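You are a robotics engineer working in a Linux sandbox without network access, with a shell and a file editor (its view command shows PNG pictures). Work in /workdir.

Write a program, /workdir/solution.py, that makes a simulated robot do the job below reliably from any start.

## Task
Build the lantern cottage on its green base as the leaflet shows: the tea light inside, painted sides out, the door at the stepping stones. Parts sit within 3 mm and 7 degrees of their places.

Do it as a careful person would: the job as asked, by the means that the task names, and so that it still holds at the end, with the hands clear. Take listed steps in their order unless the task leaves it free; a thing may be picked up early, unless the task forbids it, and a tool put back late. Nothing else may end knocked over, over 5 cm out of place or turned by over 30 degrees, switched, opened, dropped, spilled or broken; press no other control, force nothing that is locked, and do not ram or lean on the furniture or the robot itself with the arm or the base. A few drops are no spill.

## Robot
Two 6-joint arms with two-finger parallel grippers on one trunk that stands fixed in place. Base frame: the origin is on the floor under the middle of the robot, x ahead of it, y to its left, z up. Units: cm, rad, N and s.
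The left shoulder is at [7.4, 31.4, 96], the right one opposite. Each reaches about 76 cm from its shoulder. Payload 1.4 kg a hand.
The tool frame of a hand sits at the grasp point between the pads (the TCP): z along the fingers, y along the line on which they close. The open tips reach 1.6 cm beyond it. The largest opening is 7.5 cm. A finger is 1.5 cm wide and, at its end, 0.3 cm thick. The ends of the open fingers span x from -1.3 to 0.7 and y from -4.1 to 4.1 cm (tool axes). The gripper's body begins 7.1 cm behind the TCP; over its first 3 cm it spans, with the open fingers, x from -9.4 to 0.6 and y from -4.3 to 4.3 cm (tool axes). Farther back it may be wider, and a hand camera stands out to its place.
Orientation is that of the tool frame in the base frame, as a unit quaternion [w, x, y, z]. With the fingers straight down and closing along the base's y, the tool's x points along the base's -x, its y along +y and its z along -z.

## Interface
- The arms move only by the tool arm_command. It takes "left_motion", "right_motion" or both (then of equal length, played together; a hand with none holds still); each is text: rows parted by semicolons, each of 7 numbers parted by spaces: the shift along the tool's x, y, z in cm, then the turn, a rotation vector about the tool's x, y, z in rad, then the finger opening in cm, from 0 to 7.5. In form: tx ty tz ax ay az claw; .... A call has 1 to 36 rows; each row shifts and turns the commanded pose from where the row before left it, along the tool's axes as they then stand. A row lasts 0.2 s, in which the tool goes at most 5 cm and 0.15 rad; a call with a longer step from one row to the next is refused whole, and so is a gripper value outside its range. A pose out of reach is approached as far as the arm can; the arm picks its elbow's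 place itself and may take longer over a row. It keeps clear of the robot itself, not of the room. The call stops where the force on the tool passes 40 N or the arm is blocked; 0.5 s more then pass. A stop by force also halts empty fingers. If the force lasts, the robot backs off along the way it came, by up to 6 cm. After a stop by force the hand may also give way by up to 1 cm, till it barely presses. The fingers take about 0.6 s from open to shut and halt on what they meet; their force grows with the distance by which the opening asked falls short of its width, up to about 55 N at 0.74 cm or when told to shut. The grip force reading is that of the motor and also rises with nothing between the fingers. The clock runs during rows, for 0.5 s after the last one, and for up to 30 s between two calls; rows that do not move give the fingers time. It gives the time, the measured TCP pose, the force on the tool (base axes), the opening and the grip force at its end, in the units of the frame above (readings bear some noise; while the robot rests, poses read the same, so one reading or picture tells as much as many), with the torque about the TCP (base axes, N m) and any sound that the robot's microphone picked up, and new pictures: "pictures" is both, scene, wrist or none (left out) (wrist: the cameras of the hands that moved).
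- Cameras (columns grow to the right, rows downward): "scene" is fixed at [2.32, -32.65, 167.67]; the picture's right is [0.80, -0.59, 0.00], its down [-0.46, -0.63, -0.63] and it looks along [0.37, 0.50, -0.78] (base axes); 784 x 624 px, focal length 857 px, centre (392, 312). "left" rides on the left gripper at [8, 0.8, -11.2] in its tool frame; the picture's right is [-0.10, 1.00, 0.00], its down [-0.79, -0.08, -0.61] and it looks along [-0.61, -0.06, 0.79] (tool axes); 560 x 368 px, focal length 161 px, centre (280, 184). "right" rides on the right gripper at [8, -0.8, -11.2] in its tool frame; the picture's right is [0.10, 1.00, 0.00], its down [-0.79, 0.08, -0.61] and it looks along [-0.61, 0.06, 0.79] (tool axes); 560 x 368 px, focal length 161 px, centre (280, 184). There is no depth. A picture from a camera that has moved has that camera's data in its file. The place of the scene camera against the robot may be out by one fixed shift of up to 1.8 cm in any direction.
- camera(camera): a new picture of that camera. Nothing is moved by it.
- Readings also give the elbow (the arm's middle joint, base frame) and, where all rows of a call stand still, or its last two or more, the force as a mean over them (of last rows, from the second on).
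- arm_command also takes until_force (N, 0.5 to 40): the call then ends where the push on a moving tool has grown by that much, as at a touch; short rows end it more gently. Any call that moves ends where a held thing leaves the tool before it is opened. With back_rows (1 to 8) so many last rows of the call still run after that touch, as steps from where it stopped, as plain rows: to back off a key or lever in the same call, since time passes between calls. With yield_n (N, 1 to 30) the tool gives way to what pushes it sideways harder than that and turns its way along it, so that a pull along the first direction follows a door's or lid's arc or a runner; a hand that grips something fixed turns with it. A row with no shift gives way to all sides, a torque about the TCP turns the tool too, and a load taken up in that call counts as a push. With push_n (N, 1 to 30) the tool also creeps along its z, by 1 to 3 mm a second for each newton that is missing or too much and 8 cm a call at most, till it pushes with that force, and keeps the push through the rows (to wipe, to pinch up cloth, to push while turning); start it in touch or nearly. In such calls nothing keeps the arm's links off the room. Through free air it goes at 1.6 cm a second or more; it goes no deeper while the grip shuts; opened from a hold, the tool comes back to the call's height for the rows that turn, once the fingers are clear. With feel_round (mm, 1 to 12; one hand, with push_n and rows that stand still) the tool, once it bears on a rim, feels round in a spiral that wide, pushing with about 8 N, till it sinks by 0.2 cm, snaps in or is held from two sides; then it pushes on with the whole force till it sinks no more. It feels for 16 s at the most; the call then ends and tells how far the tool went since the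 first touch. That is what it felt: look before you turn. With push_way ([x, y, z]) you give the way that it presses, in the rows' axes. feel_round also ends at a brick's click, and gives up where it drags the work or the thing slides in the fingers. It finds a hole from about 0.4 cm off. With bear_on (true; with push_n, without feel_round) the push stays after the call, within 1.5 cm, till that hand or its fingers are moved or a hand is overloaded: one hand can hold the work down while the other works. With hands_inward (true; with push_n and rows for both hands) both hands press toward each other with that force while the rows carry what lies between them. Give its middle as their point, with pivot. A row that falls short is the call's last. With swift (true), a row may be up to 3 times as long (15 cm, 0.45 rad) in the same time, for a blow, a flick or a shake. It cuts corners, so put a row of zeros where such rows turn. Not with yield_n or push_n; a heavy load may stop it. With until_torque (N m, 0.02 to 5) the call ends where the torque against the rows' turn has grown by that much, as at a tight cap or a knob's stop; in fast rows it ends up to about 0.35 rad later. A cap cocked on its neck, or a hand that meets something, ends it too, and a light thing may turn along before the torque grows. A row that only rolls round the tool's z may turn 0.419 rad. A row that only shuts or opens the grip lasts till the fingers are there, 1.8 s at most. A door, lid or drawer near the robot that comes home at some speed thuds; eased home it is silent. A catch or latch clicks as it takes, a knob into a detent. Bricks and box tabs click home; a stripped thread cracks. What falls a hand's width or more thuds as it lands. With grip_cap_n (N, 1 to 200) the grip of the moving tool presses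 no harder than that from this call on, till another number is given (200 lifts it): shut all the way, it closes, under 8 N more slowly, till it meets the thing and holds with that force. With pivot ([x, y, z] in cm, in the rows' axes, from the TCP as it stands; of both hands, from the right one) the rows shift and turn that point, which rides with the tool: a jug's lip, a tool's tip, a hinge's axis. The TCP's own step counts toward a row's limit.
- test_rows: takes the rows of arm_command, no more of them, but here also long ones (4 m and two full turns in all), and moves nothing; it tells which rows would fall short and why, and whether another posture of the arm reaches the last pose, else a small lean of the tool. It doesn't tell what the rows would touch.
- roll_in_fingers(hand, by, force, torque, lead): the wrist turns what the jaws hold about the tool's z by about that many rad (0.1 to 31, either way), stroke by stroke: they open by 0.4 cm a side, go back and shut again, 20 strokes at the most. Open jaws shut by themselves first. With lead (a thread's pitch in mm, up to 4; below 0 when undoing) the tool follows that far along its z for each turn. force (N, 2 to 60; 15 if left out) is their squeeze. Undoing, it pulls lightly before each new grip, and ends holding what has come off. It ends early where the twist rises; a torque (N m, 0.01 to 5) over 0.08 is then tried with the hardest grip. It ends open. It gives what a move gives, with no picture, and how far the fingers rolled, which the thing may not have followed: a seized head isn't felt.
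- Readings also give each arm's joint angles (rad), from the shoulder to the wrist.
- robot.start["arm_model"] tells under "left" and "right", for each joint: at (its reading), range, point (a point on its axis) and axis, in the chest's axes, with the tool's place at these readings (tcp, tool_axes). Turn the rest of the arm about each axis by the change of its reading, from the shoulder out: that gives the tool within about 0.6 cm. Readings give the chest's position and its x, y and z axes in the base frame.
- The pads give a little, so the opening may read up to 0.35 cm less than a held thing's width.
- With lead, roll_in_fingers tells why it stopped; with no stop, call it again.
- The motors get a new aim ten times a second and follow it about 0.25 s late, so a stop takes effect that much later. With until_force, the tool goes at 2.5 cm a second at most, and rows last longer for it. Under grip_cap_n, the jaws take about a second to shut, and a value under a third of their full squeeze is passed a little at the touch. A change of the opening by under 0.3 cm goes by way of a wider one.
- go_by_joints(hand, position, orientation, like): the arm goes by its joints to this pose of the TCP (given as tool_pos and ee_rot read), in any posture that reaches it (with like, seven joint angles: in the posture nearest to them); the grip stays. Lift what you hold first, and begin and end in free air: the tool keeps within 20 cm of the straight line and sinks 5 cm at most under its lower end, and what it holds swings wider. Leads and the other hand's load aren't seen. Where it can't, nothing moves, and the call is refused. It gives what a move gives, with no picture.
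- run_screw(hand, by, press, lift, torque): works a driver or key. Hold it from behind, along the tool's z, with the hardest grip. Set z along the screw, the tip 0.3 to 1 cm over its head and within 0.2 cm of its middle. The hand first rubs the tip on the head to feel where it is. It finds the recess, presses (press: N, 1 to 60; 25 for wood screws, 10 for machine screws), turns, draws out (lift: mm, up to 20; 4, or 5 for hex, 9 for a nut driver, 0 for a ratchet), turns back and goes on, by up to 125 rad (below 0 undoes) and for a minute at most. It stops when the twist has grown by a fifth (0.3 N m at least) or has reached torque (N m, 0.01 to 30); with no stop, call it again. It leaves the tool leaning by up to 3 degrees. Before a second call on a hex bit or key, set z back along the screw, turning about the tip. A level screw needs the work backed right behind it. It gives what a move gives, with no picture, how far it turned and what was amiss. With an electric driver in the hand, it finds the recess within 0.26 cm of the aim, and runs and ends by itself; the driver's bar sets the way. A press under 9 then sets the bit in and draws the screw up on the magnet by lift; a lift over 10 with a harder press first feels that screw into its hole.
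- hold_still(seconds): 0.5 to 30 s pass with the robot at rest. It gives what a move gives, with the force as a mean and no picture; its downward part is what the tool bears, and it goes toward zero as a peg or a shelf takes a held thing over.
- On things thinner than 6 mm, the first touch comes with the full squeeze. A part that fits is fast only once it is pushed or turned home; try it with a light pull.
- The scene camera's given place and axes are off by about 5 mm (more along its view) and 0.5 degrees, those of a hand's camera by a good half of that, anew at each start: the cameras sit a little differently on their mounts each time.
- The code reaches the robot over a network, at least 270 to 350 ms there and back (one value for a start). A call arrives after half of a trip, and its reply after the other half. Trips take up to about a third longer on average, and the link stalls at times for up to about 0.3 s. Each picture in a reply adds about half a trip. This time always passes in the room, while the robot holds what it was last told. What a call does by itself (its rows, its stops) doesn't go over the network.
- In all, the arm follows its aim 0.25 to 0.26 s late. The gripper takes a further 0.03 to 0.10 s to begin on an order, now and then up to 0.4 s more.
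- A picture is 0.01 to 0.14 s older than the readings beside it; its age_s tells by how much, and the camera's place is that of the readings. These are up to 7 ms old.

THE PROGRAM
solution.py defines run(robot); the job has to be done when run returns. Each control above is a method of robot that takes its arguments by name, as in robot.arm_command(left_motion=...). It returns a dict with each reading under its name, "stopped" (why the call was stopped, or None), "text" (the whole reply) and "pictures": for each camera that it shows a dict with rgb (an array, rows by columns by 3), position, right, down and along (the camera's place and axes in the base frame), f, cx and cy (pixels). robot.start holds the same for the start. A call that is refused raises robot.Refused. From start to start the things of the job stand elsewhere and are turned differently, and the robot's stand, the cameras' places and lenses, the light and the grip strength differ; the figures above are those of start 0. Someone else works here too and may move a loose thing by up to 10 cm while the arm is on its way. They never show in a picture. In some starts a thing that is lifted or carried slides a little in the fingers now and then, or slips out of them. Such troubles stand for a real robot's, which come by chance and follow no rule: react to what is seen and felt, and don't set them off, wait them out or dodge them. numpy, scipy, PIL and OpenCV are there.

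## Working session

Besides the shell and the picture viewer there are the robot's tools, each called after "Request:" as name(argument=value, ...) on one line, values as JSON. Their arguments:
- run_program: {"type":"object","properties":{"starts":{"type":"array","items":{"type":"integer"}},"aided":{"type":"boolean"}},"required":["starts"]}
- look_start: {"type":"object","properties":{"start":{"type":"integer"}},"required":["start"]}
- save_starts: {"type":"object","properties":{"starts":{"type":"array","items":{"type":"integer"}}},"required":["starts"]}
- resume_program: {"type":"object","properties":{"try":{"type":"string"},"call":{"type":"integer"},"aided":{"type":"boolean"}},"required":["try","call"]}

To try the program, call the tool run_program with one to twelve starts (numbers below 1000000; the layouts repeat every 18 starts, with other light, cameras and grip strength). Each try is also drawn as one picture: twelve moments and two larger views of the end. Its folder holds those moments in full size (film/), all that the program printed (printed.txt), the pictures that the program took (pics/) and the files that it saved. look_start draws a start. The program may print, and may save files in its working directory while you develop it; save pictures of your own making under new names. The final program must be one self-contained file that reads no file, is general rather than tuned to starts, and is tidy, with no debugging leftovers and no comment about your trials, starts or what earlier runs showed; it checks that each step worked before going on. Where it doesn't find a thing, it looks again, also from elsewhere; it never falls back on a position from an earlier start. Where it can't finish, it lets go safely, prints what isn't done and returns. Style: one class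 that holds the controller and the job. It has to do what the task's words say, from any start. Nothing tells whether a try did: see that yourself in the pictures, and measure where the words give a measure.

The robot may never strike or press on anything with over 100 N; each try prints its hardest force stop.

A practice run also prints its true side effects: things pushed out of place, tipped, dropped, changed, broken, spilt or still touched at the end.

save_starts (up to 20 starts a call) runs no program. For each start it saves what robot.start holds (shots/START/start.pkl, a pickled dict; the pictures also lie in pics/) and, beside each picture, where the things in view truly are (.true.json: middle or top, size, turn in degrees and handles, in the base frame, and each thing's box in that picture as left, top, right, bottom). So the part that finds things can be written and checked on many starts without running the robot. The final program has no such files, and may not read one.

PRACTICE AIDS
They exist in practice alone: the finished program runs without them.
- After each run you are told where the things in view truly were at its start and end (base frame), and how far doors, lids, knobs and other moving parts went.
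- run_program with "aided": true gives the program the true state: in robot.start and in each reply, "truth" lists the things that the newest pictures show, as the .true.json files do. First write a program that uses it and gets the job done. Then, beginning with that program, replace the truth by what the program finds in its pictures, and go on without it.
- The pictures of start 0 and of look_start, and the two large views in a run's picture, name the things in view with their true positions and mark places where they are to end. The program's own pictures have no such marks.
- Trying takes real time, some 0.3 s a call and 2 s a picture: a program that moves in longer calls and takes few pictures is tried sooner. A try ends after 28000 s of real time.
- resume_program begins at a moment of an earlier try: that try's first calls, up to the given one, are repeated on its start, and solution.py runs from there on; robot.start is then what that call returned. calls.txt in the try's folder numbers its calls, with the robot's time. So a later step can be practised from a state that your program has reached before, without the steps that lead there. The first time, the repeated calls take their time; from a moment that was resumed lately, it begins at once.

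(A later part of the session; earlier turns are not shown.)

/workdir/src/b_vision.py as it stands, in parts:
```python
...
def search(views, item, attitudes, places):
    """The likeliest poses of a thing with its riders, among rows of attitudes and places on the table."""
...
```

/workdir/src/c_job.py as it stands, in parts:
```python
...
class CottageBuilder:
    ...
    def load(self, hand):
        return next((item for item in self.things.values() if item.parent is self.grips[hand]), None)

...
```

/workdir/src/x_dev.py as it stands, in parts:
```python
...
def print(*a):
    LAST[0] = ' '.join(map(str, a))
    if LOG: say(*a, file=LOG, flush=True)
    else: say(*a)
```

Request:
run_program(starts=[13,28,29,35], aided=true)

```text
start 13: the program ran to its end; ended at 626 s after 320 calls; force stops 0; side effects: lc light is still touched; picture: runs/016_start13/film.png
truly, at the start (base frame, cm): cottage base middle [53.6, 11.3, 76.1], turned -87.0 degrees; door gable middle [56.2, 34.3, 80.0], turned -97.0 degrees; cottage wall middle [49.2, 35.1, 77.7], turned -97.0 degrees; window gable middle [59.3, -10.9, 80.0], turned -91.0 degrees; cottage wall middle [52.3, -10.8, 77.7], turned -91.0 degrees; cottage roof middle [37.9, 45.0, 78.5], turned -161.0 degrees; chimney middle [37.4, 3.2, 75.4], turned -25.0 degrees; electric tea light middle [41.1, -15.1, 75.8], turned -125.0 degrees; slotted stand middle [52.7, 34.7, 74.8], turned -97.0 degrees
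truly, at the end (base frame, cm): cottage base middle [53.6, 11.3, 76.1], turned -87.0 degrees; door gable middle [56.2, 34.3, 80.0], turned -97.0 degrees; cottage wall middle [49.2, 35.1, 77.7], turned -97.0 degrees; window gable middle [59.3, -10.9, 80.0], turned -91.0 degrees; cottage wall middle [52.3, -10.8, 77.7], turned -91.0 degrees; cottage roof middle [37.9, 45.0, 78.5], turned -161.0 degrees; chimney middle [37.4, 3.2, 75.4], turned -25.0 degrees; electric tea light middle [54.5, 13.3, 80.3], turned -124.0 degrees; leaflet middle [74.7, 9.7, 87.3], turned -86.0 degrees; slotted stand middle [52.7, 34.7, 74.8], turned -97.0 degrees; slotted stand middle [55.8, -10.9, 74.8], turned -91.0 degrees
{10: 'ooooooo', 17: 'ooooooo', 24: 'ohhohoo'}  wall 956 cpu 143

start 28: the program ran to its end; ended at 701 s after 339 calls; force stops 0; side effects: lc light is still touched; picture: runs/016_start28/film.png
truly, at the start (base frame, cm): cottage base middle [45.4, 2.5, 76.1], turned 100.0 degrees; door gable middle [55.3, 21.4, 80.0], turned -83.0 degrees; cottage wall middle [48.3, 20.6, 77.7], turned -83.0 degrees; window gable middle [53.7, -20.4, 80.0], turned -84.0 degrees; cottage wall middle [46.7, -21.1, 77.7], turned -84.0 degrees; cottage roof middle [41.9, 37.8, 78.5], turned -62.0 degrees; chimney middle [57.5, -10.0, 75.4], turned 174.0 degrees; electric tea light middle [37.2, -19.4, 75.8], turned 150.0 degrees; slotted stand middle [50.2, -20.7, 74.8], turned -84.0 degrees; slotted stand middle [51.8, 21.0, 74.8], turned -83.0 degrees; leaflet middle [73.7, -0.9, 87.3], turned -94.0 degrees
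truly, at the end (base frame, cm): cottage base middle [45.4, 2.5, 76.1], turned 100.0 degrees; door gable middle [55.3, 21.4, 80.0], turned -83.0 degrees; cottage wall middle [48.3, 20.6, 77.7], turned -83.0 degrees; window gable middle [53.7, -20.4, 80.0], turned -84.0 degrees; cottage wall middle [46.7, -21.1, 77.7], turned -84.0 degrees; cottage roof middle [41.9, 37.8, 78.5], turned -62.0 degrees; chimney middle [57.5, -10.0, 75.4], turned 174.0 degrees; electric tea light middle [44.0, 0.9, 81.4], turned -171.0 degrees; slotted stand middle [51.8, 21.0, 74.8], turned -83.0 degrees; slotted stand middle [50.2, -20.7, 74.8], turned -84.0 degrees; door lever middle [8.9, 57.2, 102.1], turned to -0.0 degrees (shut 0.0, open 40.0); leaflet middle [73.7, -0.9, 87.3], turned -94.0 degrees
truly, parts that move: door lever turns from 0 (shut) to 40 (open) degrees: -0 at the start, -0 to -0 on the way, -0 at the end
{10: 'ooohooh', 17: 'ooohhoh', 24: 'hhhhhhh'}  wall 1061 cpu 122

start 29: the program ran to its end; ended at 660 s after 321 calls; force stops 0; side effects: lc light is still touched; picture: runs/016_start29/film.png
truly, at the start (base frame, cm): cottage base middle [48.2, 17.7, 76.1], turned -85.0 degrees; door gable middle [53.5, 34.9, 80.0], turned -102.0 degrees; cottage wall middle [46.7, 36.4, 77.7], turned -102.0 degrees; window gable middle [52.9, -3.1, 80.0], turned -106.0 degrees; cottage wall middle [46.2, -1.2, 77.7], turned -106.0 degrees; cottage roof middle [32.6, 37.1, 78.5], turned -15.0 degrees; chimney middle [36.4, 2.1, 75.4], turned -142.0 degrees; electric tea light middle [27.5, 22.4, 75.8], turned -146.0 degrees; slotted stand middle [50.1, 35.6, 74.8], turned -102.0 degrees
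truly, at the end (base frame, cm): cottage base middle [48.2, 17.7, 76.1], turned -85.0 degrees; door gable middle [53.5, 34.9, 80.0], turned -102.0 degrees; cottage wall middle [46.7, 36.4, 77.7], turned -102.0 degrees; window gable middle [52.9, -3.1, 80.0], turned -106.0 degrees; cottage wall middle [46.2, -1.2, 77.7], turned -106.0 degrees; cottage roof middle [37.3, 34.5, 78.5], turned -17.0 degrees; chimney middle [36.4, 2.1, 75.4], turned -142.0 degrees; electric tea light middle [49.4, 20.2, 81.9], turned -139.0 degrees; slotted stand middle [50.1, 35.6, 74.8], turned -102.0 degrees; leaflet middle [70.4, 20.7, 87.3], turned -94.0 degrees; slotted stand middle [49.5, -2.2, 74.8], turned -106.0 degrees
{10: 'ooooooo', 17: 'ohohoho', 24: 'oohoohh'}  wall 1038 cpu 128

start 35: the program ran to its end; ended at 670 s after 337 calls; force stops 0; side effects: lc light is still touched; picture: runs/016_start35/film.png
truly, at the start (base frame, cm): cottage base middle [44.3, 15.1, 76.1], turned 94.0 degrees; door gable middle [61.0, 39.9, 80.0], turned -90.0 degrees; cottage wall middle [54.0, 40.0, 77.7], turned -90.0 degrees; window gable middle [59.4, -4.3, 80.0], turned -96.0 degrees; cottage wall middle [52.5, -3.6, 77.7], turned -96.0 degrees; cottage roof middle [53.1, 56.5, 78.5], turned 176.0 degrees; chimney middle [40.3, -13.8, 75.4], turned 5.0 degrees; electric tea light middle [39.6, -3.7, 75.8], turned 119.0 degrees; slotted stand middle [57.5, 40.0, 74.8], turned -90.0 degrees; slotted stand middle [56.0, -4.0, 74.8], turned -96.0 degrees; leaflet middle [76.7, 23.4, 87.3], turned -89.0 degrees
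truly, at the end (base frame, cm): cottage base middle [44.3, 15.1, 76.1], turned 94.0 degrees; door gable middle [61.0, 39.9, 80.0], turned -90.0 degrees; cottage wall middle [54.0, 40.0, 77.7], turned -90.0 degrees; window gable middle [59.4, -4.3, 80.0], turned -96.0 degrees; cottage wall middle [52.5, -3.6, 77.7], turned -96.0 degrees; cottage roof middle [53.1, 56.5, 78.5], turned 176.0 degrees; chimney middle [40.3, -13.8, 75.4], turned 5.0 degrees; electric tea light middle [43.1, 12.8, 81.6], turned -169.0 degrees; slotted stand middle [56.0, -4.0, 74.8], turned -96.0 degrees; slotted stand middle [57.5, 40.0, 74.8], turned -90.0 degrees; leaflet middle [76.7, 23.4, 87.3], turned -89.0 degrees
{10: 'ooooooh', 17: 'ooooooo', 24: 'ohhhhhh'}  wall 981 cpu 117
```

```bash
cd /workdir; cat > tmp/tl.py <<'E'
import re,glob,sys,numpy as np
np.set_printoptions(precision=2,suppress=True,linewidth=200)
key=sys.argv[1]; rows=[]
for f in sorted(sum((glob.glob(f'runs/{a}*/dev.txt') for a in sys.argv[2:]),[])):
    cur=None; var=10
    for l in open(f):
        if l.startswith('VARIANT'): var=int(l.split()[1])
        if l.startswith('PLACE ') : cur=dict(f=f[5:-8],var=var,rel=[],lag=[]) if key in l and 'None' not in l else None
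        elif cur is None: continue
        elif ' rel ' in l:
            cur['rel'].append(np.array(re.search(r'rel \[([^\]]*)',l)[1].split(),float)); cur['lag'].append(np.array(re.search(r'lag \[([^\]]*)',l)[1].split(),float))
        elif 'caught' in l: cur['k']=int(l.split()[-1]); cur['c']=len(cur['rel'])
        elif 'sunk' in l and 'c' in cur: cur['ok']='True' in l; rows.append(cur); cur=None
for var in sorted({r['var'] for r in rows}):
  for ok in (True,False):
    R=[r for r in rows if r['var']==var and r['ok']==ok]
    if not R: continue
    a=np.array([np.r_[r['rel'][r['c']-r['k']-1][:3],r['rel'][r['c']-1][:3],r['rel'][-1][:3]] for r in R]); a[:,1::3]=abs(a[:,1::3])
    print(var,ok,len(R),'mean',a.mean(0),'sd',a.std(0))
    if not ok and var==10:
        for r in R: print('   ',r['f'],r['rel'][r['c']-r['k']-1][:3],r['rel'][r['c']-1][:3],r['rel'][-1][:3],r['k'])
E
python tmp/tl.py "tea light" 014 015 016
```

```text
10 True 49 mean [-0.73  0.07  1.24  0.01  0.06  0.34  0.05  0.07 -0.08] sd [0.13 0.05 0.13 0.09 0.04 0.09 0.1  0.06 0.04]
10 False 15 mean [-0.73  0.12  1.17  0.07  0.06  0.5   0.2   0.29  0.69] sd [0.1  0.07 0.15 0.11 0.03 0.17 0.28 0.2  0.04]
    014_start8 [-0.53  0.02  1.14] [ 0.13 -0.    0.69] [0.14 0.04 0.71] 1
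    014_start8 [-0.79  0.12  1.18] [-0.02  0.05  0.24] [0.32 0.43 0.72] 1
    015_start11 [-0.82 -0.22  0.99] [0.04 0.08 0.28] [0.26 0.3  0.64] 1
    015_start13 [-0.73 -0.09  1.28] [0.04 0.02 0.65] [0.61 0.34 0.72] 1
    015_start13 [-0.73 -0.08  1.28] [-0.06  0.03  0.68] [-0.34  0.46  0.65] 1
    015_start13 [-0.85 -0.06  1.42] [0.2 0.1 0.7] [-0.05  0.62  0.67] 4
    015_start13 [-0.67  0.08  1.33] [-0.11  0.08  0.49] [-0.34 -0.17  0.69] 1
    015_start13 [-0.81 -0.13  1.23] [0.3  0.05 0.59] [ 0.59 -0.04  0.75] 1
    015_start28 [-0.74 -0.18  1.14] [0.07 0.   0.41] [0.12 0.25 0.64] 1
    015_start29 [-0.54 -0.12  0.88] [0.01 0.07 0.42] [-0.02  0.31  0.69] 1
    015_start32 [-0.76 -0.24  1.01] [-0.03  0.09  0.35] [0.43 0.7  0.75] 1
    015_start35 [-0.56  0.16  1.29] [0.16 0.09 0.44] [0.3  0.4  0.63] 1
    016_start28 [-0.77  0.02  0.99] [ 0.19 -0.04  0.66] [ 0.49 -0.05  0.73] 1
    016_start28 [-0.72  0.16  1.09] [ 0.15 -0.04  0.64] [ 0.23 -0.03  0.72] 1
    016_start35 [-0.86  0.05  1.24] [-0.    0.09  0.24] [0.29 0.27 0.67] 1
17 True 22 mean [-0.73  0.12  1.24 -0.    0.09  0.41  0.05  0.07 -0.11] sd [0.12 0.08 0.13 0.06 0.05 0.06 0.1  0.04 0.03]
17 False 6 mean [-0.75  0.1   1.18  0.1   0.11  0.55  0.44  0.16  0.67] sd [0.09 0.1  0.17 0.12 0.05 0.11 0.14 0.06 0.01]
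24 True 9 mean [-0.78  0.09  1.26  0.03  0.08  0.4   0.05  0.09 -0.07] sd [0.11 0.06 0.15 0.14 0.05 0.05 0.09 0.07 0.04]
24 False 19 mean [-0.73  0.09  1.18  0.04  0.1   0.47  0.38  0.29  0.68] sd [0.09 0.07 0.09 0.13 0.04 0.11 0.12 0.13 0.02]
```

```bash
cd /workdir; ls runs/015_start11 | grep -v "^look" | tr '\n' ' '; ls runs/015_start11/film | tr '\n' ' '; cat > tmp/endcheck.py <<'E'
import pickle,sys,glob,numpy as np
IDEAL={'door':[(0,-4.39,80.455,0)],'window':[(0,4.39,80.455,180)],'wall':[(3.8,0,78.21,90),(-3.8,0,78.21,-90)],'light':[(0,0,77.0,None)],'roof':[(0,0,84.25,0)],'chimney':[(0,3.59,89.0,'q')]}
for f in sorted(sum((glob.glob(f'runs/{a}*/log.pkl') for a in sys.argv[1:]),[])):
    log=pickle.load(open(f,'rb')); last={}; base=b0=None
    for nm,kw,r in log:
        tr=r.get('truth') or []
        base=next((t for t in tr if 'base' in t['name']),base); b0=b0 or base
        if base is None: continue
        a=np.radians(base['yaw']); R=np.array([[np.cos(a),-np.sin(a)],[np.sin(a),np.cos(a)]]); o=np.array(base['centre'][:2])+R@(-1.99,1.19)
        for t in tr:
            k=next((k for k in IDEAL if k in t['name'] and 'foot_top_z' in t),None)
            if not k: continue
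            p=(np.array(t['centre'][:2])-o)@R; I=min(IDEAL[k],key=lambda I:np.hypot(*(p-I[:2])))
            e=np.r_[p-I[:2],t['centre'][2]-I[2]]
            if k=='wall' and np.linalg.norm(e)>3: continue
            y=0 if I[3] is None else (t['yaw']-base['yaw']+45)%90-45 if I[3]=='q' else (t['yaw']-base['yaw']-I[3]+180)%360-180
            last[k[:4]+('%+d'%np.sign(I[0]) if k=='wall' else '')]=(np.linalg.norm(e),max(abs(y),t.get('tilt',0)))
    print(f[5:-8],len(last),'base moved %.1f'%np.hypot(*np.subtract(base['centre'],b0['centre'])[:2]),'max %.2f %d'%tuple(np.max(list(last.values()),0)),*['%s %.2f %d'%(k,*v) for k,v in last.items() if v[0]>.2 or v[1]>3])
E
python tmp/endcheck.py 015
```

```text
calls.txt dev.txt film film.png log.pkl pics printed.txt snaps.pkl solution.py 00_0s.png 01_24s.png 02_63s.png 03_93s.png 04_114s.png 05_143s.png 06_171s.png 07_208s.png 08_254s.png 09_322s.png 10_378s.png 11_442s.png 015_start11 7 base moved 0.0 max 0.16 0
015_start13 7 base moved 0.0 max 0.24 0 chim 0.24 0
015_start17 7 base moved 0.0 max 0.12 2
015_start26 7 base moved 4.7 max 0.22 1 chim 0.22 1
015_start28 7 base moved 0.0 max 0.16 1
015_start29 7 base moved 0.0 max 0.16 3
015_start30 7 base moved 0.1 max 0.20 1
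015_start31 7 base moved 0.3 max 0.18 1
015_start32 7 base moved 0.0 max 0.22 1 roof 0.21 0 chim 0.22 1
015_start33 7 base moved 0.0 max 0.21 1 wall-1 0.21 0
015_start34 7 base moved 0.0 max 0.17 1
015_start35 7 base moved 0.0 max 0.16 0
```

```bash
cd /workdir; cat > tmp/moves.py <<'E'
import pickle,glob,numpy as np,sys
for f in sorted(sum((glob.glob(f'runs/{a}*/log.pkl') for a in sys.argv[1:]),[])):
    log=pickle.load(open(f,'rb')); last={}; touched=set(); out=[]; hand=None; pos=[]
    for i,(nm,kw,r) in enumerate(log):
        if nm=='arm_command':
            hand='left' if 'left_motion' in kw else 'right'; p=np.array(r[hand+'_tool_pos']); pos.append((i,p))
            for k,(j,c) in last.items():
                if np.linalg.norm(c-p)<7 and float(kw[hand+'_motion'].split()[-1])==0: touched.add(k)
            if float(kw[hand+'_motion'].split()[-1])>0 and nm=='arm_command' and len(kw[hand+'_motion'].split(';'))==1: rel=i
        for t in r.get('truth') or []:
            if 'foot_top_z' not in t or 'wall' in t['name']: continue
            c=np.array(t['centre']); k=t['name']+(str(c[1]>5) if 'stand' in t['name'] else '')
            if k in last and np.linalg.norm((c-last[k][1])[:2])>1.5 and abs(c[2]-last[k][1][2])<.15 and nm=='camera' and c[2]<80.2:
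                j,c0=last[k]; gr=[q for q in range(j,i) if log[q][0]=='arm_command' and float(next(v for a,v in log[q][1].items() if 'motion' in a).split()[-1])==0]
                if not gr or 'base' in k or 'stand' in k: out.append('%s c%d-%d by %.1f hand %.0f>%.0f z%.0f'%(t['name'].split()[-1],j,i,np.linalg.norm(c-c0),np.linalg.norm((pos[-1][1]-c0)[:2]),np.linalg.norm((pos[-1][1]-c)[:2]),pos[-1][1][2]))
            last[k]=(i,c)
    if out: print(f[6:-8].replace('start',''),' | '.join(out[:3]))
E
python tmp/moves.py 008 009 013 014 015 016
```

```text
(no output)
```

```bash
cd /workdir; sed -i 's/if not gr or .base. in k or .stand. in k: out/if not any(np.linalg.norm(np.array(log[q][2][("left" if "left_motion" in log[q][1] else "right")+"_tool_pos"])-c0)<7 for q in gr): out/; s/ and nm==.camera. and c\[2\]<80.2/ and c[2]<80.2/' tmp/moves.py; python tmp/moves.py 008 009 013 014 015 016; python - <<'E'
import pickle
log=pickle.load(open('/workdir/runs/014_start10/log.pkl','rb'))
print([(i,nm,bool(r.get('truth')),[t['centre'] for t in r.get('truth') or [] if 'roof' in t['name']]) for i,(nm,kw,r) in enumerate(log) if 175<i<181])
E
```

```text
13_0 gable c82-83 by 3.8 hand 0>4 z83 | stand c82-83 by 2.4 hand 5>6 z83
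14_10 roof c177-178 by 9.1 hand 1>9 z87
14_11 roof c11-12 by 7.3 hand 16>22 z80
14_12 roof c154-155 by 6.8 hand 1>6 z86
14_13 gable c63-64 by 3.5 hand 3>0 z83
14_17 gable c106-107 by 5.8 hand 5>1 z84 | gable c183-184 by 5.1 hand 5>1 z84
15_26 base c141-142 by 1.6 hand 5>5 z82 | light c141-142 by 1.7 hand 3>2 z82 | base c158-159 by 1.6 hand 5>5 z82
15_29 roof c11-12 by 5.4 hand 16>19 z81
15_33 roof c81-82 by 7.2 hand 13>16 z85
15_34 light c11-12 by 9.0 hand 0>9 z80
16_13 light c11-12 by 6.6 hand 2>5 z80
16_29 roof c11-12 by 5.4 hand 16>16 z80
[(176, 'arm_command', True, [[44.1, 38.9, 78.5]]), (177, 'camera', True, [[44.1, 38.9, 78.5]]), (178, 'arm_command', True, [[35.8, 42.6, 78.5]]), (179, 'arm_command', True, [[35.8, 42.6, 78.5]]), (180, 'camera', True, [[35.8, 42.6, 78.5]])]
```

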